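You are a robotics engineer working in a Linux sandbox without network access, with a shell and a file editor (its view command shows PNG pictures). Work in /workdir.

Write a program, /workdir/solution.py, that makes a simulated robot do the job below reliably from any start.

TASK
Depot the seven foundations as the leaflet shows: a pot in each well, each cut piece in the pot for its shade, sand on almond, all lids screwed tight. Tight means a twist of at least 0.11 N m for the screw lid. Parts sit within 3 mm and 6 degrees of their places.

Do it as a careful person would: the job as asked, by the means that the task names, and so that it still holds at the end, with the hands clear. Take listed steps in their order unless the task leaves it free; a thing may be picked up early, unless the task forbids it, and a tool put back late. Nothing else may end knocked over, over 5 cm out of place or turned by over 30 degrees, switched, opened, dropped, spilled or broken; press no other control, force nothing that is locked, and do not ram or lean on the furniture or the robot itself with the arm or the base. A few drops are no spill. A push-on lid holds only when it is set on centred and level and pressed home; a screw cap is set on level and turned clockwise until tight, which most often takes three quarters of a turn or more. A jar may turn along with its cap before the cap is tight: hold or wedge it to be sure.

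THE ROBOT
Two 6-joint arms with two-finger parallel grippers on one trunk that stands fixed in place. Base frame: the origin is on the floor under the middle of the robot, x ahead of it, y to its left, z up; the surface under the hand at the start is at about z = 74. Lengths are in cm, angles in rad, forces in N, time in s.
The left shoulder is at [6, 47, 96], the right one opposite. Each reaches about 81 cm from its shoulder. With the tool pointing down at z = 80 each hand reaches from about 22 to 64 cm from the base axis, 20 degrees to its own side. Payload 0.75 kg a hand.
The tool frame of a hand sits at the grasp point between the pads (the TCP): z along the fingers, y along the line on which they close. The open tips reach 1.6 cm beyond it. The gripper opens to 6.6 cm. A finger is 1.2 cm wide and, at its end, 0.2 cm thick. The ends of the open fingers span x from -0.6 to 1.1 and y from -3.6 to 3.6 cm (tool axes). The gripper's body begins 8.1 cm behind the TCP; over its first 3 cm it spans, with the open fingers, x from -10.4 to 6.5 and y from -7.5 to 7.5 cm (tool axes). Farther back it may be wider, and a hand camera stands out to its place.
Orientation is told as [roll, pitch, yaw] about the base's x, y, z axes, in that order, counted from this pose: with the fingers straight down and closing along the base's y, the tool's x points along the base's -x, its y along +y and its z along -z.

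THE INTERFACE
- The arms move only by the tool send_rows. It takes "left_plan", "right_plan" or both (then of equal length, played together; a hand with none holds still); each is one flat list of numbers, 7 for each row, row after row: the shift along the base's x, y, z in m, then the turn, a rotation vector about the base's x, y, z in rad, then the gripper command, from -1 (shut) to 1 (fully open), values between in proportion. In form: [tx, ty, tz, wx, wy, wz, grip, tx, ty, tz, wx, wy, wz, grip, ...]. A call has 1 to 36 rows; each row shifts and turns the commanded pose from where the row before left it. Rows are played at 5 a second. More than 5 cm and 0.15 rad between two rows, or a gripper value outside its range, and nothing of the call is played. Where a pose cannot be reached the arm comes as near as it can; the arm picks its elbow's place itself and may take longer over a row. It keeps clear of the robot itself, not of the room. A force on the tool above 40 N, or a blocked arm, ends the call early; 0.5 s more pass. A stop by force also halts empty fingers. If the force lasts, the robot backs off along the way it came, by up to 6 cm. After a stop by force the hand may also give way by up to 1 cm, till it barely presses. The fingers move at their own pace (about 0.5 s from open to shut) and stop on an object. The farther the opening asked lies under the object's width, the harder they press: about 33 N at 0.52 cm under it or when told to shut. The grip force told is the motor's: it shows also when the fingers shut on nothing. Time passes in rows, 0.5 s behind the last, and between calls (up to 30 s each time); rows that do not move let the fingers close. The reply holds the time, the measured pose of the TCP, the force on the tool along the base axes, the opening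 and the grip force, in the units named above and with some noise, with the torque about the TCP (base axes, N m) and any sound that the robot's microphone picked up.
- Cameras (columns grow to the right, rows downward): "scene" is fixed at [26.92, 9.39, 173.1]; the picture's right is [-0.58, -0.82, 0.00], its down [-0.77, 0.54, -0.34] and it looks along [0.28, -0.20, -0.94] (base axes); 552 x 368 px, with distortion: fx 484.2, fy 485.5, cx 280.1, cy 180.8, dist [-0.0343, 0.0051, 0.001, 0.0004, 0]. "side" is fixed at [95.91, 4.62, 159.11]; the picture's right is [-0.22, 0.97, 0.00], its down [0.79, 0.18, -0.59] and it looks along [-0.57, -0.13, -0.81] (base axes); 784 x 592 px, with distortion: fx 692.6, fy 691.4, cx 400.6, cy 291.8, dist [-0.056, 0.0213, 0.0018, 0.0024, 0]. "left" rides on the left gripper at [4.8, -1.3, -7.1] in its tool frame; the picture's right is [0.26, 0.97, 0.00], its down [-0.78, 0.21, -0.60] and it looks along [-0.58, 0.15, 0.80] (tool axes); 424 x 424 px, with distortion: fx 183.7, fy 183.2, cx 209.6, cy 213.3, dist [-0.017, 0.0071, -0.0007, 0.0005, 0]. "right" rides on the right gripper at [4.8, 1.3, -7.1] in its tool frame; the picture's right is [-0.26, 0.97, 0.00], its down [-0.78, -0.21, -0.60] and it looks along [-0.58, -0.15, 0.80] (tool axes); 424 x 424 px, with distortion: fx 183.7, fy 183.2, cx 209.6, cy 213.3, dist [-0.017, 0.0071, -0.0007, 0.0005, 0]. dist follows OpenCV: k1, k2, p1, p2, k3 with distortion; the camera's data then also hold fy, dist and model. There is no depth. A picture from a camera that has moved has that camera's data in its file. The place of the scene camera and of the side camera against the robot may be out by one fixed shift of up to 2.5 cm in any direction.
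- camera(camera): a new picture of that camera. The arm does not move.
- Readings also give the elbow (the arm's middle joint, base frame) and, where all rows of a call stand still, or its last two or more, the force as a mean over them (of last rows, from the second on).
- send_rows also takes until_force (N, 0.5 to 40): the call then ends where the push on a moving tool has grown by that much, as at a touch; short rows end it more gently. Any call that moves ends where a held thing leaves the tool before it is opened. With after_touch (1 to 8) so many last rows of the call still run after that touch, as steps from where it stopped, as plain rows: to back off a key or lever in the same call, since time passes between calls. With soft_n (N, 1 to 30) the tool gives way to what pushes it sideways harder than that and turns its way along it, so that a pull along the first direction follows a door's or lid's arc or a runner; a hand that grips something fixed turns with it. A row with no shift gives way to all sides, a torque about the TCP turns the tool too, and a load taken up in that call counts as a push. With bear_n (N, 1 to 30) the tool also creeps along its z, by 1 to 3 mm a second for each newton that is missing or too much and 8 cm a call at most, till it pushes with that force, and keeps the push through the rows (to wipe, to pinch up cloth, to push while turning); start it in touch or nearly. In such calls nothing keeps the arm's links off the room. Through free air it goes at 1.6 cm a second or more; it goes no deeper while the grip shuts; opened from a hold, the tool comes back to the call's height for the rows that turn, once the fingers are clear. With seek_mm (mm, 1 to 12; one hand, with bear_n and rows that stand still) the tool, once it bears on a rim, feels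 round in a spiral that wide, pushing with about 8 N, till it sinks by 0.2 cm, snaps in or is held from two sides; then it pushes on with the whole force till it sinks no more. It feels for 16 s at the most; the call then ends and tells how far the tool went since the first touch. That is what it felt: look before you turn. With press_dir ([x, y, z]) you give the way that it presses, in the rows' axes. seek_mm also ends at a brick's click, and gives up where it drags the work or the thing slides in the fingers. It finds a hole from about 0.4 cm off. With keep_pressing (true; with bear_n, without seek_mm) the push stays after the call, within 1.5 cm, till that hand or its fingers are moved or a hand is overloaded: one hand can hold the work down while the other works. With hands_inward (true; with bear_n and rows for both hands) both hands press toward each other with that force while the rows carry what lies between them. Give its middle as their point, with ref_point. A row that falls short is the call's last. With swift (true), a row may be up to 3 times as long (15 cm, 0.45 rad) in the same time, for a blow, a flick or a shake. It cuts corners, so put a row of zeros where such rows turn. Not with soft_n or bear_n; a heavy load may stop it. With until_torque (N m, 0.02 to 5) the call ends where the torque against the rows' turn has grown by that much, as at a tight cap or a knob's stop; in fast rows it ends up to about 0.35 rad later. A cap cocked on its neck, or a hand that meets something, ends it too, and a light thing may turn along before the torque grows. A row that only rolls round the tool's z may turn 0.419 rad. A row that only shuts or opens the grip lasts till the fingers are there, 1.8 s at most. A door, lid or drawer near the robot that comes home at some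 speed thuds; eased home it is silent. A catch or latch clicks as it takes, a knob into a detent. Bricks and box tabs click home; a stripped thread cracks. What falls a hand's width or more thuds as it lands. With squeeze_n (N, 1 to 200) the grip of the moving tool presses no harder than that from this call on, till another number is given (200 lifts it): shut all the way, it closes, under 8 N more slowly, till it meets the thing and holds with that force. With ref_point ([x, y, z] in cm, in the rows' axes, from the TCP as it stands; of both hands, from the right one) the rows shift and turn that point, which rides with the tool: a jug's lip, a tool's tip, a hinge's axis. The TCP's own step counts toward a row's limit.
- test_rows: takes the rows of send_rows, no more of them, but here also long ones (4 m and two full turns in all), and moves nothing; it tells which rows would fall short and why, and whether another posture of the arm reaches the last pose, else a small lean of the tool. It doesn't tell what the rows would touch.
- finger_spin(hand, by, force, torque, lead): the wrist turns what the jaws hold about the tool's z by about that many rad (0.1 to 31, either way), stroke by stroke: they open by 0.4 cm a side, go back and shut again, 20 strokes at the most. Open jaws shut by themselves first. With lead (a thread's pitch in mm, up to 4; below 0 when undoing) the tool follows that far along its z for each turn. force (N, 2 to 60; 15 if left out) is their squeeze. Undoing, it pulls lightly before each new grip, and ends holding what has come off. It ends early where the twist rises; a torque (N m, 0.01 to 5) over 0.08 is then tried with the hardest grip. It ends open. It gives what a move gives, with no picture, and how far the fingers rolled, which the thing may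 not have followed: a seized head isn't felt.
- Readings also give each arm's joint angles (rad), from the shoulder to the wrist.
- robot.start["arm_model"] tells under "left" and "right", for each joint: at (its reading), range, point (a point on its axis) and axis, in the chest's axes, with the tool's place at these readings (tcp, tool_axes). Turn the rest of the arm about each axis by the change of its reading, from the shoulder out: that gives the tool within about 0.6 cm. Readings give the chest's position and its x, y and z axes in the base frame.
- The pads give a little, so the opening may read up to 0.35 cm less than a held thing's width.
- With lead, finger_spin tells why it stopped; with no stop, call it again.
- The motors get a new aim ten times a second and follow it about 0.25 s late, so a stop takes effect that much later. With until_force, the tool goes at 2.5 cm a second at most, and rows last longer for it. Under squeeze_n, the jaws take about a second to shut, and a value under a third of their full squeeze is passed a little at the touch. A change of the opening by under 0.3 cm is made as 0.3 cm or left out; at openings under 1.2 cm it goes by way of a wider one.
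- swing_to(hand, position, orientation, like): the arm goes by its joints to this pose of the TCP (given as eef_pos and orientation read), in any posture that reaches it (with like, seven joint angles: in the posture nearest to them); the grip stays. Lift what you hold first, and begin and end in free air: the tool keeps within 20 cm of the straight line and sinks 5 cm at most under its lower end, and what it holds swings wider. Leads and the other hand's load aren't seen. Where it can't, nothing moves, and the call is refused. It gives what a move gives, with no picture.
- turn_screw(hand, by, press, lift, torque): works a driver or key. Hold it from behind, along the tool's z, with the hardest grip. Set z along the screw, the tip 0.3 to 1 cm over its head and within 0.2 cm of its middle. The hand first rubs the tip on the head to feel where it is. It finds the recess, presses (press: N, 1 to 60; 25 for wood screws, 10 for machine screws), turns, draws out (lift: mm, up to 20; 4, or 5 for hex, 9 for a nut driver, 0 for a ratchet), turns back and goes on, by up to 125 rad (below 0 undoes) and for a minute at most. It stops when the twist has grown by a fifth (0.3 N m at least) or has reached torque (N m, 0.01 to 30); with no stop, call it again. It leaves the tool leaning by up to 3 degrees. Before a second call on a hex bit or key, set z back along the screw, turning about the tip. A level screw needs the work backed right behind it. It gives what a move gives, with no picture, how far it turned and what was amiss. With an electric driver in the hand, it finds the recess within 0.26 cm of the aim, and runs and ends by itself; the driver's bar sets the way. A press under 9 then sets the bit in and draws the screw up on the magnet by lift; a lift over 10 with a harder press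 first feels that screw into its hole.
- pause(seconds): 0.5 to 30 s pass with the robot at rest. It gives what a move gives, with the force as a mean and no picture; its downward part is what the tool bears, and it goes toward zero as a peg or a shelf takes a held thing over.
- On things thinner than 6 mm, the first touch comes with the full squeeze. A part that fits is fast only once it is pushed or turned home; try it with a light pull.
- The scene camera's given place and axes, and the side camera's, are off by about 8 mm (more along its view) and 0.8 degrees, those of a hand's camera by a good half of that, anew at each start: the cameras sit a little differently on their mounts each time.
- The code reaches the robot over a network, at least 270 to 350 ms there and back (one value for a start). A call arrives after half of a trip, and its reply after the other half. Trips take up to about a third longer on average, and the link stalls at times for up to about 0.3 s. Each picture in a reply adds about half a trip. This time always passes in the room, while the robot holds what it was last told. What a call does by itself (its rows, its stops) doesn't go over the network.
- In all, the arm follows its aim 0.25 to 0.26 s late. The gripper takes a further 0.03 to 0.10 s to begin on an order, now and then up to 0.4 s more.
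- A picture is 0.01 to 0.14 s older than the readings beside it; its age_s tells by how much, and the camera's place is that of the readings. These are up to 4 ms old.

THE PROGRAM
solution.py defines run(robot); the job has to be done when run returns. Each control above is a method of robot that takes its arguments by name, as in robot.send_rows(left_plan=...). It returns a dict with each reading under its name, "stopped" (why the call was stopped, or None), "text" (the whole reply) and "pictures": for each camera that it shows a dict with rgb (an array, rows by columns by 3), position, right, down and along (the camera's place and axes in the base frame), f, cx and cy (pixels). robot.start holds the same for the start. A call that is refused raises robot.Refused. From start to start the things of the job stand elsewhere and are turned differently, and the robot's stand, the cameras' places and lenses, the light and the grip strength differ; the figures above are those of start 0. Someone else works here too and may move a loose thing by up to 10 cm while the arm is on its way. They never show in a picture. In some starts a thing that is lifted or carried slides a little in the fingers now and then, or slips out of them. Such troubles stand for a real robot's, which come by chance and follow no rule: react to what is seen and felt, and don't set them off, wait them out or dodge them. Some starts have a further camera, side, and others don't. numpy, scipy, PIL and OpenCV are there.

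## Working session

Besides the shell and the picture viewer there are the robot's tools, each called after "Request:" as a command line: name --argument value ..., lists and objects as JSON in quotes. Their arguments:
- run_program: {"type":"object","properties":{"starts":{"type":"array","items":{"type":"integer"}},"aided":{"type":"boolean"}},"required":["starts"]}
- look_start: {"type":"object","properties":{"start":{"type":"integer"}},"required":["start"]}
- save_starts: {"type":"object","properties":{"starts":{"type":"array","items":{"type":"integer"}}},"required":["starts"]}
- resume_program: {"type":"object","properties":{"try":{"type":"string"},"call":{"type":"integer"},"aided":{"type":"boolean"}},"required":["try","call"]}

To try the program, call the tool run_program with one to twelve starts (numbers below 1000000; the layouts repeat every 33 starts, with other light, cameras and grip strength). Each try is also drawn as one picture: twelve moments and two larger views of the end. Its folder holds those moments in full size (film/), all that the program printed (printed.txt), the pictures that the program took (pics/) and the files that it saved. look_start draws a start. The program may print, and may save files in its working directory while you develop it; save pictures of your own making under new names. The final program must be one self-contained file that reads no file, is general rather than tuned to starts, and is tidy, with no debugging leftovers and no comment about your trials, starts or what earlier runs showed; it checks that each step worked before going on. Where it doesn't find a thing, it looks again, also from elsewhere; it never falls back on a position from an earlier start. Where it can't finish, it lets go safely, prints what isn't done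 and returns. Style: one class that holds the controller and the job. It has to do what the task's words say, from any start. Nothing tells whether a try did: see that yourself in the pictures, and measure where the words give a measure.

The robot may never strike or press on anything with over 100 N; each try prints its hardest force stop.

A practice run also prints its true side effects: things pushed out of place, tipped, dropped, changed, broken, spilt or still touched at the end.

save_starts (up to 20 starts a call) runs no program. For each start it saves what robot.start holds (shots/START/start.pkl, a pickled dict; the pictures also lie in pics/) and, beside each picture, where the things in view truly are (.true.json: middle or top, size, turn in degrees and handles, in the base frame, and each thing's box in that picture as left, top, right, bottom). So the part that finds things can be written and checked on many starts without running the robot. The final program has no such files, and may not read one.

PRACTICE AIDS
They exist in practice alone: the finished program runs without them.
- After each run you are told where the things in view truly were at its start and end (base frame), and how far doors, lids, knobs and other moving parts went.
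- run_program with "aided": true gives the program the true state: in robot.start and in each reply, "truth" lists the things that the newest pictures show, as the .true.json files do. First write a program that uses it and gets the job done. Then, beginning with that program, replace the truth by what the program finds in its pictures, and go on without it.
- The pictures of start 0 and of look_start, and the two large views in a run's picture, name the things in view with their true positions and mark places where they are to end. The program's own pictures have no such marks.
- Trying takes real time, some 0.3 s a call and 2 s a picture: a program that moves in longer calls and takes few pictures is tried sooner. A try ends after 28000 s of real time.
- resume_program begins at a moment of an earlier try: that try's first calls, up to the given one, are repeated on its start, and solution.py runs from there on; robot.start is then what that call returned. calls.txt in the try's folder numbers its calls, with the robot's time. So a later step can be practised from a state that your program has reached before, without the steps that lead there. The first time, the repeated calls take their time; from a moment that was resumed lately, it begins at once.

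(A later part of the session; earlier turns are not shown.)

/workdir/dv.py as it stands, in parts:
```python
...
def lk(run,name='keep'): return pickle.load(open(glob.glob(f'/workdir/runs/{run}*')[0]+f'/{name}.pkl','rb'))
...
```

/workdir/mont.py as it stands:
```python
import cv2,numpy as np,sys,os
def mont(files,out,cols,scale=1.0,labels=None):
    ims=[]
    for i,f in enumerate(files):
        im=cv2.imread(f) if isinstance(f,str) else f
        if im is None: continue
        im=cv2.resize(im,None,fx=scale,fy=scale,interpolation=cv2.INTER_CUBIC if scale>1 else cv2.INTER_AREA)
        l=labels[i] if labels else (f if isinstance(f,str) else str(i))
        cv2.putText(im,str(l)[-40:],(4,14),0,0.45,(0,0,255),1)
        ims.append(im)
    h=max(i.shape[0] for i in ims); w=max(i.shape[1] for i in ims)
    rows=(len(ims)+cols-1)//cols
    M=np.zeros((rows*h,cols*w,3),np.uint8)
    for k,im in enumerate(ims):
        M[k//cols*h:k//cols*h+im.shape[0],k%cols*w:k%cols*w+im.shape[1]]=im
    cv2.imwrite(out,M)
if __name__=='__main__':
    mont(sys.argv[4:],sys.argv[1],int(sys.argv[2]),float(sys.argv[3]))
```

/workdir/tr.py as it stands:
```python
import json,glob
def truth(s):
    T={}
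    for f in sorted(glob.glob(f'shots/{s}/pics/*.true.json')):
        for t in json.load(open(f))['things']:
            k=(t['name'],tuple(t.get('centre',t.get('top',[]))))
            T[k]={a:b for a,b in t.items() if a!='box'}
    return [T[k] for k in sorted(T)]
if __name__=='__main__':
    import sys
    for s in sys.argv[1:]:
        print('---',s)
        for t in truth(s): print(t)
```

View /workdir/v/a.png

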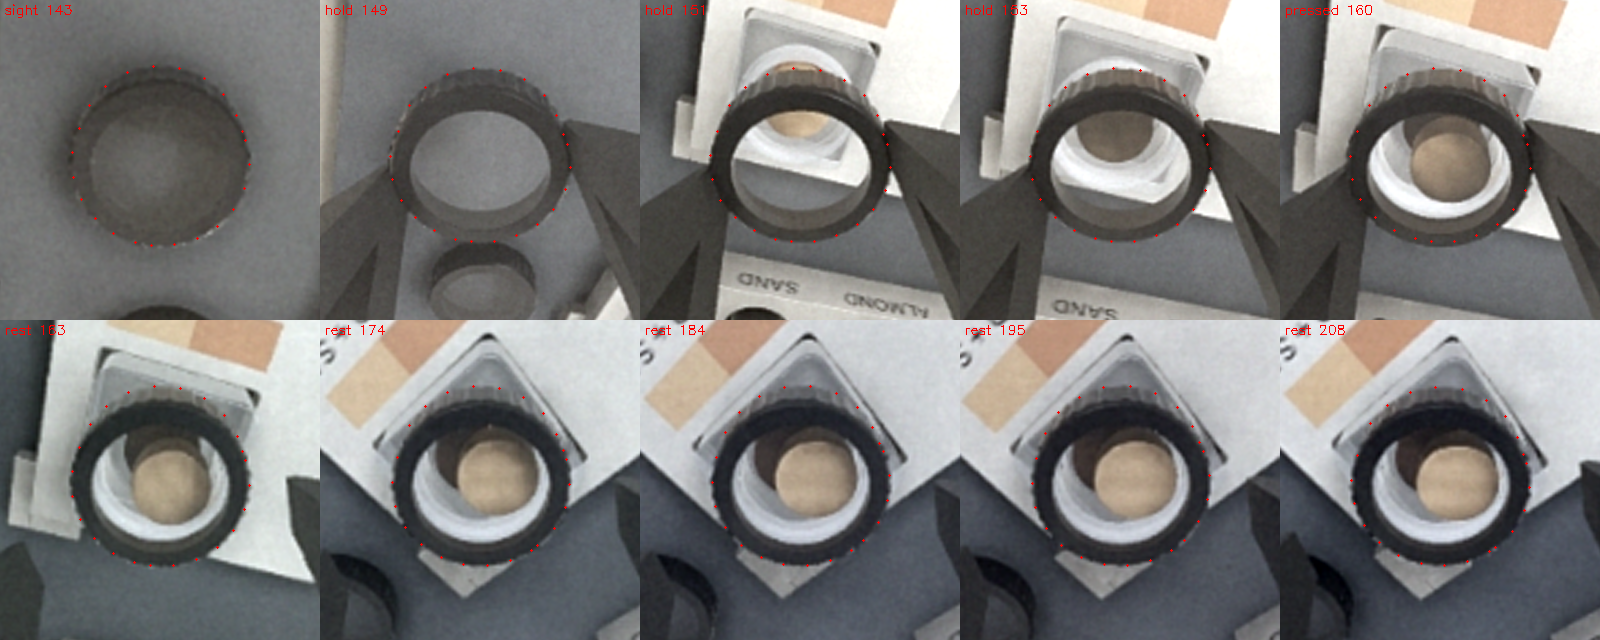

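```bash
cd /workdir && cat > tt.py <<'E'
from dv import *
Lg=lk(sys.argv[1],'log'); off=int(sys.argv[2]); keys=sys.argv[3].split(','); last=None
for i,(name,kw,r) in enumerate(Lg,1+off):
    T=r.get('truth')
    if not T: continue
    T=T['things'] if isinstance(T,dict) else T
    s=' '.join(f"{t['name'].split()[1]}{t['centre']} {t['yaw']:.0f}/{t['tilt']}" for t in T if any(k in t['name'] for k in keys) and 45<t['centre'][0]<51 and t['centre'][2]>76.1)
    if s!=last: print(i,name,r.get('time_s'),s)
    last=s
E
python tt.py 015 141 sand,almond,amber,lid; python tt.py 013 0 sand,almond,amber
```

```text
142 send_rows 278.7 amber[47.8, -2.3, 76.2] -95/0 almond[47.7, -21.3, 76.2] -90/0 sand[47.8, -21.3, 77.1] -16/0
150 send_rows 290.7 amber[47.8, -2.3, 76.2] -95/0 almond[47.7, -21.3, 76.2] -90/0 sand[47.8, -21.3, 77.1] -16/0 lid[48.0, -21.1, 79.9] -90/1
152 send_rows 293.2 amber[47.8, -2.3, 76.2] -95/0 almond[47.7, -21.3, 76.2] -90/0 sand[47.8, -21.3, 77.1] -16/0 lid[48.0, -21.1, 78.5] -90/1
154 send_rows 295.2 amber[47.8, -2.3, 76.2] -95/0 almond[47.7, -21.3, 76.2] -90/0 sand[47.8, -21.3, 77.1] -16/0 lid[48.0, -21.1, 78.4] -90/1
155 send_rows 296.6 amber[47.8, -2.3, 76.2] -95/0 almond[47.7, -21.3, 76.2] -90/0 sand[47.8, -21.3, 77.1] -16/0 lid[48.0, -21.2, 78.4] -90/1
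156 send_rows 298.3 amber[47.8, -2.3, 76.2] -95/0 almond[47.7, -21.3, 76.2] -94/1 sand[48.2, -21.0, 77.1] -24/1 lid[47.9, -21.3, 77.8] -89/1
157 send_rows 299.8 amber[47.8, -2.3, 76.2] -95/0 almond[47.7, -21.3, 76.2] -94/0 sand[48.2, -21.0, 77.1] -24/0 lid[47.9, -21.3, 77.8] -89/1
158 send_rows 301.4 amber[47.8, -2.3, 76.2] -95/0 sand[48.2, -20.9, 77.0] -23/0 lid[48.0, -21.2, 77.7] -89/1
159 send_rows 303.2 amber[47.8, -2.3, 76.2] -95/0 sand[48.2, -20.9, 77.0] -23/0 lid[48.0, -21.2, 77.7] -89/0
161 send_rows 305.8 amber[47.8, -2.3, 76.2] -95/0 almond[47.8, -21.2, 76.2] -94/0 sand[48.2, -20.9, 77.1] -23/0 lid[48.0, -21.2, 77.8] -89/0
166 send_rows 315.7 amber[47.8, -2.3, 76.2] -95/0 almond[47.7, -21.3, 76.2] -94/0 sand[48.2, -20.9, 77.1] -23/0 lid[48.0, -21.2, 77.8] -89/0
167 send_rows 318.9 amber[47.8, -2.3, 76.2] -95/0 sand[48.2, -21.0, 77.0] -25/0 lid[48.0, -21.2, 77.7] -112/1
168 send_rows 322.2 amber[47.8, -2.3, 76.2] -95/0 sand[48.3, -20.9, 77.0] -25/0 lid[48.0, -21.2, 77.7] -134/0
169 send_rows 325.4 amber[47.8, -2.3, 76.2] -95/0 sand[48.3, -20.9, 77.0] -24/0 lid[48.1, -21.2, 77.7] -157/0
170 send_rows 328.7 amber[47.8, -2.3, 76.2] -95/0 sand[48.3, -20.9, 77.0] -24/0 lid[48.1, -21.2, 77.7] 180/0
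171 send_rows 332.0 amber[47.8, -2.3, 76.2] -95/0 almond[47.8, -21.3, 76.2] -95/0 sand[48.3, -21.0, 77.1] -24/0 lid[48.1, -21.3, 77.7] 157/0
172 send_rows 333.2 amber[47.8, -2.3, 76.2] -95/0 almond[47.8, -21.3, 76.2] -95/0 sand[48.3, -21.0, 77.1] -24/0 lid[48.0, -21.3, 77.7] 157/0
176 send_rows 344.5 amber[47.8, -2.3, 76.2] -95/0 almond[47.8, -21.3, 76.2] -94/0 sand[48.3, -21.0, 77.1] -24/0 lid[48.1, -21.2, 77.7] 158/0
177 send_rows 347.7 amber[47.9, -2.3, 76.2] -95/0 sand[48.3, -20.9, 77.0] -24/0 lid[48.1, -21.2, 77.6] 135/0
178 send_rows 351.0 amber[47.9, -2.3, 76.2] -95/0 sand[48.3, -20.9, 77.0] -24/0 lid[48.1, -21.2, 77.6] 111/0
179 send_rows 354.3 amber[47.9, -2.3, 76.2] -94/0 almond[47.9, -21.2, 76.2] -94/0 sand[48.4, -20.9, 77.1] -24/0 lid[48.1, -21.2, 77.6] 89/0
180 send_rows 357.7 amber[47.9, -2.3, 76.2] -94/0 sand[48.4, -20.9, 77.0] -24/0 lid[48.1, -21.2, 77.6] 66/0
181 send_rows 360.9 amber[47.9, -2.3, 76.2] -94/0 almond[47.9, -21.3, 76.2] -96/0 sand[48.3, -21.0, 77.1] -25/0 lid[48.1, -21.3, 77.6] 43/0
182 send_rows 362.2 amber[47.9, -2.3, 76.2] -94/0 almond[47.8, -21.3, 76.2] -96/0 sand[48.3, -21.0, 77.1] -25/0 lid[48.1, -21.3, 77.6] 43/0
187 send_rows 374.9 amber[47.9, -2.3, 76.2] -94/0 almond[47.8, -21.3, 76.2] -95/0 sand[48.3, -21.0, 77.1] -25/0 lid[48.1, -21.2, 77.6] 44/0
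188 send_rows 378.2 amber[47.9, -2.3, 76.2] -94/0 sand[48.4, -20.9, 77.0] -24/0 lid[48.1, -21.2, 77.5] 21/0
189 send_rows 381.4 amber[47.9, -2.3, 76.2] -94/0 sand[48.3, -21.0, 77.0] -25/0 lid[48.1, -21.2, 77.5] -2/0
190 send_rows 384.8 amber[47.9, -2.3, 76.2] -94/0 sand[48.3, -21.0, 77.0] -26/0 lid[48.1, -21.2, 77.5] -25/0
191 send_rows 388.1 amber[47.9, -2.3, 76.2] -94/0 sand[48.3, -21.0, 77.0] -26/0 lid[48.1, -21.2, 77.5] -48/0
192 send_rows 391.4 amber[47.9, -2.3, 76.2] -94/0 sand[48.3, -21.0, 77.0] -26/0 lid[48.1, -21.2, 77.5] -70/0
193 send_rows 392.6 amber[47.9, -2.3, 76.2] -94/0 almond[47.8, -21.3, 76.2] -96/0 sand[48.3, -21.0, 77.1] -26/0 lid[48.1, -21.2, 77.5] -70/0
200 send_rows 407.9 amber[47.9, -2.3, 76.2] -95/0 almond[47.8, -21.3, 76.2] -95/0 sand[48.3, -21.0, 77.1] -25/0 lid[48.0, -21.3, 77.5] -69/0
201 send_rows 411.2 amber[47.9, -2.3, 76.2] -95/0 sand[48.4, -21.0, 77.0] -28/0 lid[48.1, -21.2, 77.5] -87/0
202 send_rows 414.4 amber[47.9, -2.2, 76.2] -95/0 sand[48.3, -21.0, 77.0] -28/0 lid[48.1, -21.2, 77.5] -92/0
203 send_rows 417.7 amber[47.9, -2.2, 76.2] -95/0 almond[47.9, -21.2, 76.2] -98/0 sand[48.4, -21.0, 77.1] -28/0 lid[48.1, -21.2, 77.5] -92/0
204 send_rows 420.9 amber[47.9, -2.2, 76.2] -95/0 almond[47.9, -21.2, 76.2] -98/0 sand[48.3, -21.0, 77.1] -28/0 lid[48.1, -21.2, 77.5] -92/0
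205 send_rows 424.2 amber[47.9, -2.2, 76.2] -95/0 almond[47.8, -21.2, 76.2] -98/0 sand[48.3, -21.0, 77.1] -28/0 lid[48.0, -21.2, 77.5] -92/0
206 send_rows 425.4 amber[47.9, -2.2, 76.2] -95/0 almond[47.8, -21.2, 76.2] -98/0 sand[48.3, -21.0, 77.1] -28/0 lid[48.0, -21.2, 77.5] -91/0
1 camera None 
98 send_rows 205.9 amber[47.7, -2.4, 79.2] -95/0
100 send_rows 208.3 amber[48.0, -2.4, 78.3] -95/1
101 send_rows 209.8 amber[47.9, -2.3, 78.2] -95/1
102 send_rows 211.2 amber[47.8, -2.3, 77.9] -95/1
104 send_rows 213.0 amber[47.8, -2.3, 76.2] -95/0
115 send_rows 236.2 amber[47.8, -2.3, 76.2] -95/0 almond[48.3, -21.2, 79.0] -90/1
116 camera None amber[47.8, -2.3, 76.2] -95/0 almond[48.2, -21.2, 79.0] -90/1
117 send_rows 238.6 amber[47.8, -2.3, 76.2] -95/0 almond[48.0, -21.3, 78.2] -90/0
118 send_rows 240.0 amber[47.8, -2.3, 76.2] -95/0 almond[47.7, -21.2, 78.0] -90/1
119 send_rows 241.5 amber[47.8, -2.3, 76.2] -95/0 almond[47.8, -21.2, 77.9] -90/1
121 send_rows 243.3 amber[47.8, -2.3, 76.2] -95/0 almond[47.7, -21.2, 76.2] -90/0
135 send_rows 269.7 amber[47.8, -2.3, 76.2] -95/0 almond[47.7, -21.2, 76.2] -90/0 sand[48.2, -21.0, 79.5] -15/1
137 send_rows 272.3 amber[47.8, -2.3, 76.2] -95/0 almond[47.7, -21.2, 76.2] -90/0 sand[47.8, -21.4, 77.8] -16/1
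139 send_rows 274.1 amber[47.8, -2.3, 76.2] -95/0 almond[47.7, -21.2, 76.2] -90/0 sand[47.8, -21.3, 77.1] -16/0
140 send_rows 275.9 amber[47.8, -2.3, 76.2] -95/0 almond[47.7, -21.3, 76.2] -90/0 sand[47.8, -21.3, 77.1] -16/0
```

```bash
cd /workdir; ls; wc -l src/*.py; cat mk.sh; cat src/a_geo.py
```

```text
all_truth.pkl
ba.pkl
ba2.pkl
cam.py
dv.py
e10.py
e2.py
e3.py
e4.py
e5.py
e6.py
e7.py
e8.py
e9.py
edge.py
exbase.py
fix.py
kin.py
mk.sh
mont.py
mount.pkl
mounts.pkl
pics
rows.pkl
runs
shots
solution.py
src
start0
summ.py
t1.py
t10.py
t11.py
t12.py
t13.py
t14.py
t15.py
t16.py
t17.py
t18.py
t19.py
t2.py
t20.py
t21.py
t22.py
t23.py
t24.py
t25.py
t26.py
t27.py
t28.py
t29.py
t3.py
t30.py
t31.py
t32.py
t4.py
t5.py
t6.py
t7.py
t8.py
t9.py
tl.py
tr.py
tt.py
up.py
v
  368 src/a_geo.py
  231 src/b_obj.py
  286 src/c_ctl.py
  128 src/d_job.py
   36 src/z_rec.py
 1049 total
#!/bin/bash
# usage: mk.sh main.py [RUN LABEL] -> practice build (optionally with embedded checkpoint state)
cd /workdir; cat src/a_geo.py src/b_*.py src/c_*.py src/d_*.py $1 src/z_rec.py 2>/dev/null > solution.py
if [ -n "$2" ]; then python - <<P
import pickle,glob,zlib,base64
d=glob.glob('/workdir/runs/$2*')[0]; c=pickle.load(open(d+'/keep.pkl','rb'))['ckpt']['$3']
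open('solution.py','a').write('STATE=%r\n'%base64.b64encode(zlib.compress(pickle.dumps(c))).decode()); print('resume',d,'call',c[0])
P
fi
python -c "import ast;ast.parse(open('/workdir/solution.py').read())"; wc -l solution.py
"""Depot seven foundations: pots into the palette's wells, pieces into the pots, lids screwed on.

Lengths are in cm and angles in rad.  A pose is a 4 x 4 matrix; a twist is a shift followed by a
rotation vector.  The work frame is the palette's: its origin lies under the middle of the row of
wells, y runs along the row and z is the height above the floor.
"""
import itertools
from types import SimpleNamespace as Record

import cv2
import numpy as np
from numpy.linalg import inv, norm
from scipy.spatial.transform import Rotation

X, Y, Z = np.eye(3)
DOWN = np.diag([-1.0, 1.0, -1.0])

# The work place.
TABLE_Z, MAT_Z, PALETTE_Z, RACK_Z, STICK_Z = 74.0, 74.8, 76.0, 76.95, 81.03
WORK_AREA = (-23.0, 30.0, -50.0, 50.0)
MAT = (-15.18, 12.85, -28.0, 28.0)
PALETTE = (-4.62, 2.64, -18.62, 18.62)
RACK = (7.4, 11.8, -17.2, 17.2)
SWATCH = (-3.27, -2.29, 1.785)
WELL_Y = 6.3 * (2.5 - np.arange(6))
WELL_HALF, WELL_DEPTH = 1.865, 0.8
STICK_X, STICK_Y, STICK_RADIUS = 9.61, 5.0 * (3 - np.arange(7)), 0.97

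# The arms.  Joints: azimuth, shoulder, elbow, forearm roll, wrist pitch, spin.
UPPER_ARM, FOREARM, HAND = np.array([5.955, 0.0, 30.0]), 30.0, 19.97
REACH = 59.0
JOINT_LOW = np.array([-2.6, -1.6, 0.3, -2.9, 0.25, -2.95])
JOINT_HIGH = np.array([2.6, 1.15, 2.9, 2.9, 2.1, 2.95])
FRICTION_BAND = np.array([2.8, 13.0, 6.0, 2.5, 3.0, 3.0]) * 1e-3
SAG, SAG_DOUBT = np.array([0, 0.3, 0.4, 0.5, 0, 0]) * 1e-3, np.array([0.01, 0.15, 0.2, 1.0, 1.0, 0.01]) * 1e-3
AIM_DOUBT = np.array([0.4, 0.4, 0.6, 0.012, 0.012, 0.008])
LOCAL_ERROR = np.array([0.05, 0.05, 0.05, 0.003, 0.003, 0.003])
OPEN = 6.6
TIP = np.array([0.31, 0.0, 1.66])
MOUNT = {"left": (4.8, -1.27, -7.05, -0.544, -0.418, 1.264), "right": (4.8, 1.27, -7.05, -0.448, -0.583, 1.759)}


# ---------------------------------------------------------------- poses and kinematics

def turn(vector):
    return cv2.Rodrigues(np.asarray(vector, float))[0]


def pose(position=(0, 0, 0), rotation=np.eye(3)):
    result = np.eye(4)
    result[:3, :3], result[:3, 3] = rotation, position
    return result


def carry(frame, points):
    return np.asarray(points, float) @ frame[:3, :3].T + frame[:3, 3]


def nudge(frame, twist, pivot=None):
    """The pose turned about the pivot (its own origin by default) and shifted."""
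    pivot = frame[:3, 3] if pivot is None else pivot
    rotation = turn(twist[3:])
    return pose(pivot + rotation @ (frame[:3, 3] - pivot) + twist[:3], rotation @ frame[:3, :3])


def shifted(frame, shift):
    return pose(frame[:3, 3] + shift, frame[:3, :3])


def twist_between(start, end):
    return np.r_[end[:3, 3] - start[:3, 3], Rotation.from_matrix(end[:3, :3] @ start[:3, :3].T).as_rotvec()]


def pointing(yaw, lean):
    """Tool axes with the fingers down, then leaning forward, then turned about the vertical."""
    return turn(yaw * Z) @ turn(-lean * Y) @ DOWN


def spread(shift, angle):
    """Covariance of a twist from its standard deviations."""
    return np.diag(np.r_[np.broadcast_to(shift, 3), np.broadcast_to(angle, 3)] ** 2.0)


def forward(q):
    """Pose of the tool in the shoulder's frame."""
    axes = turn(q[0] * Z) @ turn(q[1] * Y)
    elbow = axes @ UPPER_ARM
    axes = axes @ turn(q[2] * Y)
    wrist = elbow + FOREARM * axes[:, 2]
    axes = axes @ turn(q[3] * Z) @ turn(q[4] * Y) @ turn(q[5] * Z)
    return pose(wrist + HAND * axes[:, 2], axes)


def wrist_of(tool):
    return tool[:3, 3] - HAND * tool[:3, 2]


def arm_angles(wrist):
    """The first three joints, elbow up, for a place of the wrist."""
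    upper, crank = norm(UPPER_ARM), np.arctan2(UPPER_ARM[0], UPPER_ARM[2])
    span = np.clip(norm(wrist), 1.0, upper + FOREARM - 1e-6)
    lift = np.arccos((upper ** 2 + span ** 2 - FOREARM ** 2) / (2 * upper * span))
    bend = np.arccos((span ** 2 - upper ** 2 - FOREARM ** 2) / (2 * upper * FOREARM))
    slope = np.arctan2(norm(wrist[:2]), wrist[2])
    return np.array([np.arctan2(wrist[1], wrist[0]), slope - lift - crank, bend + crank])


def backward(tool):
    """Joints for a pose of the tool in the shoulder's frame."""
    q = arm_angles(wrist_of(tool))
    rest = (turn(q[0] * Z) @ turn((q[1] + q[2]) * Y)).T @ tool[:3, :3]
    return np.r_[q, np.arctan2(rest[1, 2], rest[0, 2]), np.arccos(np.clip(rest[2, 2], -1, 1)),
                 np.arctan2(rest[2, 1], -rest[2, 0])]


def jacobian(function, q):
    base = function(q)
    return np.array([twist_between(base, function(q + step)) for step in 1e-5 * np.eye(len(q))]).T / 1e-5


# ---------------------------------------------------------------- pictures

def make_view(picture):
    axes = np.array([picture["right"], picture["down"], picture["along"]], float).T
    u, _, vt = np.linalg.svd(axes)
    rgb = np.asarray(picture["rgb"], np.float32)
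    return Record(pose=pose(picture["position"], u @ vt), rgb=rgb, grey=rgb.mean(2),
                  focal=np.array([picture["f"], picture.get("fy", picture["f"])]),
                  centre=np.array([picture["cx"], picture["cy"]]), lens=np.array(picture.get("dist", np.zeros(5))),
                  hidden=np.zeros(rgb.shape[:2], np.uint8))


def altered(record, **changes):
    return Record(**{**vars(record), **changes})


def project(view, points):
    local = (points - view.pose[:3, 3]) @ view.pose[:3, :3]
    depth = np.maximum(local[..., 2], 1e-3)
    x, y = local[..., 0] / depth, local[..., 1] / depth
    k1, k2, p1, p2 = view.lens[:4]
    r2 = np.minimum(x * x + y * y, 4.0)
    scale = 1 + r2 * (k1 + r2 * k2)
    pixels = np.stack([x * scale + 2 * p1 * x * y + p2 * (r2 + 2 * x * x),
                       y * scale + 2 * p2 * x * y + p1 * (r2 + 2 * y * y)], -1)
    return np.clip(pixels * view.focal + view.centre, -4000, 4000)


def sample(image, pixels, method=cv2.INTER_CUBIC):
    flat = pixels.reshape(-1, 2).astype(np.float32)
    padded = np.concatenate([flat, np.zeros((1024 - len(flat) % 1024, 2), np.float32)]).reshape(-1, 1024, 2)
    values = cv2.remap(image, padded, None, method, borderMode=cv2.BORDER_REPLICATE)
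    return values.reshape((-1,) + image.shape[2:])[:len(flat)].reshape(pixels.shape[:-1] + image.shape[2:])


def in_sight(view, pixels, margin=3):
    size = np.array(view.hidden.shape[::-1])
    inside = ((pixels > margin) & (pixels < size - 1 - margin)).all(-1)
    return inside & (sample(view.hidden, pixels, cv2.INTER_NEAREST) == 0)


def hide(view, hulls, margin=3):
    """A copy of the view in which the given convex bodies are masked."""
    mask = np.zeros_like(view.hidden)
    for points in hulls:
        if ((points - view.pose[:3, 3]) @ view.pose[:3, 2]).max() > 1:
            cv2.fillConvexPoly(mask, cv2.convexHull(project(view, points).round().astype(np.int32)), 1)
    return altered(view, hidden=view.hidden | cv2.dilate(mask, np.ones((2 * margin + 1,) * 2, np.uint8)))


def white_balance(views):
    """Gains that turn the palette's white into a neutral 200."""
    spots = np.array([(x, y, PALETTE_Z) for x in (-1, 0, 1) for y in (WELL_Y[1:] + WELL_Y[:-1]) / 2])
    colours = [sample(view.rgb, project(view, spots))[in_sight(view, project(view, spots))] for view in views]
    return np.float32(200 / np.median(np.concatenate(colours), 0))


def plane_grid(area, height, step):
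    x, y = np.meshgrid(np.arange(area[0], area[1], step), np.arange(area[2], area[3], step), indexing="ij")
    return np.stack([x, y, np.full_like(x, height)], -1)


# ---------------------------------------------------------------- edge models
# An edge model has one row for each sample: its point, the edge's direction and the brighter side.

def line_edge(start, end, bright, count, trim=0.05):
    start, end = np.array(start, float), np.array(end, float)
    points = start + np.linspace(trim, 1 - trim, count)[:, None] * (end - start)
    return np.c_[points, np.tile(np.r_[(end - start) / norm(end - start), bright], (count, 1))]


def rectangle_edges(area, height, inward, step, trim):
    x0, x1, y0, y1 = area
    corners = np.array([[x0, y0, height], [x1, y0, height], [x1, y1, height], [x0, y1, height]])
    edges = []
    for start, end in zip(corners, np.roll(corners, -1, 0)):
        length = norm(end - start)
        edges.append(line_edge(start, end, inward * np.cross(Z, end - start) / length,
                               max(2, int(length / step)), min(trim / length, 0.35)))
    return np.concatenate(edges)


def circle(radius, count):
    """An outline: points and outward normals."""
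    angles = (np.arange(count) + 0.5) * 2 * np.pi / count
    normals = np.c_[np.cos(angles), np.sin(angles), np.zeros(count)]
    return radius * normals, normals


def rounded_rectangle(area, radius, step):
    """An outline: points and outward normals."""
    x0, x1, y0, y1 = np.add(area, (radius, -radius, radius, -radius))
    corners = np.array([[x1, y0, 0], [x1, y1, 0], [x0, y1, 0], [x0, y0, 0]])
    cores, angles = [], []
    for k, (start, end) in enumerate(zip(corners, np.roll(corners, -1, 0))):
        count = int(norm(end - start) / step) + 2
        cores += [*np.linspace(start, end, count), end, end, end]
        angles += [90 * k] * count + [90 * k + 20, 90 * k + 45, 90 * k + 70]
    normals = np.c_[np.cos(np.radians(angles)), np.sin(np.radians(angles)), np.zeros(len(angles))]
    return np.array(cores) + radius * normals, normals


def silhouette(outline, low, high, eye, bright=-1):
    """Edges of a prism where its surface turns away from the eye; bright is -1 if the prism is the brighter."""
    points, normals = outline
    facing = ((eye - points) * normals).sum(1) > 0
    edges = [np.c_[points + height * Z, np.cross(Z, normals), bright * (normals + cap * Z)]
             [facing != (cap * (eye[2] - height) > 0)] for height, cap in ((low, -1), (high, 1))]
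    for index in np.flatnonzero(facing != np.roll(facing, 1)):
        point, normal = (points[index] + points[index - 1]) / 2, normals[index] + normals[index - 1]
        edges.append(line_edge(point + low * Z, point + high * Z, bright * normal, 3, 0.25))
    return np.concatenate(edges)


def flanks(centre, radius, low, high, eye):
    """The two outlines of a dark upright cylinder."""
    away = (centre - eye) * (1, 1, 0)
    away, sine = away / (norm(away) + 1e-9), radius / max(norm(away), 1.01 * radius)
    normals = [side * np.cross(Z, away) * np.sqrt(1 - sine ** 2) - away * sine for side in (1, -1)]
    return np.concatenate([line_edge(centre + radius * n + low * Z, centre + radius * n + high * Z, n, 6) for n in normals])


def resolved(edges, room, eye):
    """The edges that the eye can tell from a neighbouring edge which lies off them by room."""
    sight = edges[:, :3] - eye
    across = np.cross(sight, edges[:, 3:6])
    return edges[np.abs((across * room).sum(1)) > 0.02 * norm(across, axis=1) * norm(sight, axis=1)]


MAT_OUTLINE = rounded_rectangle(MAT, 1.5, 1.0)
BORDER_EDGES = rectangle_edges(PALETTE, PALETTE_Z, 1, 0.6, 1.9)
SWATCH_EDGES = np.concatenate([rectangle_edges((*SWATCH[:2], y - SWATCH[2], y + SWATCH[2]), PALETTE_Z, -1, 0.45, 0.3)
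                               for y in WELL_Y])
WELL_EDGES = np.concatenate([rectangle_edges((-WELL_HALF, WELL_HALF, y - WELL_HALF, y + WELL_HALF), PALETTE_Z, -1, 0.5, 0.45)
                             for y in WELL_Y])
PALETTE_EDGES = np.concatenate([BORDER_EDGES, SWATCH_EDGES, WELL_EDGES])


def rough_fixture_edges(eye):
    return np.concatenate([PALETTE_EDGES, silhouette(MAT_OUTLINE, TABLE_Z + 0.25, MAT_Z, eye, 1)])


def fixture_edges(eye):
    side_shows = (((eye - BORDER_EDGES[:, :3]) * BORDER_EDGES[:, 6:]).sum(1) < 0)[:, None]
    return np.concatenate([
        silhouette(MAT_OUTLINE, TABLE_Z + 0.25, MAT_Z, eye, 1),
        resolved(BORDER_EDGES, np.where(side_shows, (PALETTE_Z - MAT_Z) * Z, 0.9 * BORDER_EDGES[:, 6:]), eye),
        resolved(SWATCH_EDGES, SWATCH_EDGES[:, 6:] * (0.55, 1.5, 0), eye),
        resolved(WELL_EDGES, WELL_EDGES[:, 6:] * np.where(WELL_EDGES[:, :1] < 0, (0.4, 0.9, 0), (0.75, 0.9, 0)), eye),
        *(flanks(np.array([STICK_X, y, 0]), STICK_RADIUS, RACK_Z + 1.0, STICK_Z - 0.5, eye) for y in STICK_Y)])


def finger_edges(width):
    """Outlines of both fingers in the tool's frame."""
    edges = []
    for side in (1, -1):
        near, far, far_root, outer, outer_root = np.array(
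            [[0.793, 0, 1.68], [-0.166, 0, 1.656], [-2.406, 0.615, -4.5], [0.793, 0.21, 1.68], [1.543, 1.771, -2]]
        ) * (1, side, 1) + side * width / 2 * Y
        edges += [line_edge(far, far_root, -side * Y, 24, 0.03), line_edge(outer, outer_root, Z, 24, 0.03),
                  line_edge(near, far, -side * Y, 8, 0.25)]
    return np.concatenate(edges)


def finger_hulls(width):
    hull = np.array([[0.8, 0, 1.68], [0.8, 0.21, 1.68], [-0.17, 0, 1.66], [-2.4, 0.6, -4.5], [-3, 0.8, -6.3],
                     [1.54, 1.77, -2], [2.2, 3.6, -2.6], [2.2, 7, -2.6], [1.8, 0.5, -4.5], [-1, 1, -7.5], [0, 7, -6]])
    return [(hull + width / 2 * Y) * (1, side, 1) for side in (1, -1)]


# ---------------------------------------------------------------- fitting models to pictures

def edge_pixels(view, frame, edges):
    """Visible samples of an edge model: points, pixels and normals toward the brighter side."""
    points = carry(frame, edges[:, :3])
    pixels = project(view, points)
    along = project(view, carry(frame, edges[:, :3] + 0.01 * edges[:, 3:6])) - pixels
    bright = project(view, carry(frame, edges[:, :3] + 0.01 * edges[:, 6:9])) - pixels
    normals = np.c_[-along[:, 1], along[:, 0]] / (norm(along, axis=1, keepdims=True) + 1e-12)
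    normals *= np.where((normals * bright).sum(1) < 0, -1, 1)[:, None]
    seen = in_sight(view, pixels) & ((points - view.pose[:3, 3]) @ view.pose[:3, 2] > 1)
    return points[seen], pixels[seen], normals[seen], seen


def find_steps(image, pixels, normals, reach, least):
    """Offsets along the normals to the nearest strong rise in brightness or change of colour, and whether there is one."""
    offsets = np.arange(-reach - 1.5, reach + 1.51, 0.5)
    across = np.c_[-normals[:, 1], normals[:, 0]]
    profile = sum(sample(image, (pixels + k * across)[:, None] + offsets[:, None] * normals[:, None])
                  for k in (-1, 0, 1)) / 3
    slope, offsets = (profile[:, 4:] - profile[:, :-4]) / 2, offsets[2:-2]
    slope = norm(slope, axis=2) / np.sqrt(3) if slope.ndim == 3 else slope
    best = np.argmax((slope * np.exp(-0.5 * (offsets / (1.5 * reach)) ** 2))[:, 1:-1], 1) + 1
    before, peak, after = (slope[np.arange(len(best)), best + k] for k in (-1, 0, 1))
    found = (peak >= before) & (peak >= after) & (peak > least)
    return np.where(found, offsets[best] + 0.25 * (before - after) / np.minimum(before - 2 * peak + after, -1e-6), 0), found


def pixel_gradients(view, points, pixels, normals, pivot):
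    """How far each sample moves along its normal for a twist of the body about the pivot."""
    by_shift = np.stack([((project(view, points + 1e-3 * axis) - pixels) * normals).sum(1) for axis in np.eye(3)], 1) / 1e-3
    return np.c_[by_shift, np.cross(points - pivot, by_shift)]


def fit_edges(views, shape, frame, covariance, reaches, pivot=None, least=3.0, noise=0.5):
    """Refine the pose of a body whose edge model is shape(eye), from a guess of the given covariance."""
    pivot = frame[:3, 3] if pivot is None else pivot
    prior, twist = inv(covariance), np.zeros(6)
    for reach in reaches:
        current, parts = nudge(frame, twist, pivot), []
        for view in views:
            edges = shape(carry(inv(current), view.pose[:3, 3]))
            points, pixels, normals, _ = edge_pixels(view, current, edges)
            parts.append((pixel_gradients(view, points, pixels, normals, pivot + twist[:3]),
                          *find_steps(view.grey, pixels, normals, reach, least)))
        gradients, offsets, found = (np.concatenate(column) for column in zip(*parts))
        step = np.zeros(6)
        for _ in range(4):
            weights = found / (1 + ((offsets - gradients @ step) / (0.3 * reach)) ** 2) ** 2 / noise ** 2
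            information = gradients.T @ (gradients * weights[:, None])
            step = np.linalg.solve(information + prior, gradients.T @ (weights * offsets) - prior @ twist)
        twist = twist + step
    matched = int((found & (np.abs(offsets - gradients @ step) < 1)).sum())
    return Record(pose=nudge(frame, twist, pivot), twist=twist, information=information, matched=matched,
                  share=matched / max(len(found), 1), covariance=inv(information + prior))


def search_fixture(view, centre, span, yaws, tilts):
    """Find the fixture in a picture whose camera pose is only roughly known.  Returns the best fit."""
    step, eye = 0.3, view.pose[:3, 3]
    half = np.array([6.0, 20.0])
    template = np.zeros((*np.ceil(2 * half / step).astype(int), 2), np.float32)
    np.add.at(template, tuple(((PALETTE_EDGES[:, :2] + half) / step).round().astype(int).T), PALETTE_EDGES[:, 6:8])
    grid = plane_grid((-half[0] - span, half[0] + span, -half[1] - span, half[1] + span), PALETTE_Z, step)
    guesses = []
    for yaw, roll, pitch in itertools.product(yaws, tilts, tilts):
        frame = nudge(pose((*centre[:2], 0), turn(yaw * Z)), np.array([0, 0, 0, roll, pitch, 0]), eye)
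        pixels = project(view, carry(frame, grid))
        flat = cv2.GaussianBlur(np.log(sample(view.grey, pixels, cv2.INTER_LINEAR) + 20), (0, 0), 1.0)
        slopes = np.dstack(np.gradient(flat))
        slopes *= (in_sight(view, pixels) / (norm(slopes, axis=2) + 0.02))[..., None]
        scores = cv2.matchTemplate(slopes.astype(np.float32), template, cv2.TM_CCORR)
        cell = np.unravel_index(scores.argmax(), scores.shape)
        guesses.append((scores.max(), frame @ pose((*(np.array(cell) * step - span), 0))))
    guesses.sort(key=lambda guess: -guess[0])
    fits = [fit_edges([view], rough_fixture_edges, frame, spread(2.0, 0.08), (8, 6, 4, 3, 2, 2, 1.5),
                      carry(frame, PALETTE_Z * Z)) for _, frame in guesses[:4]]
    return max(fits, key=lambda fit: fit.matched)
```

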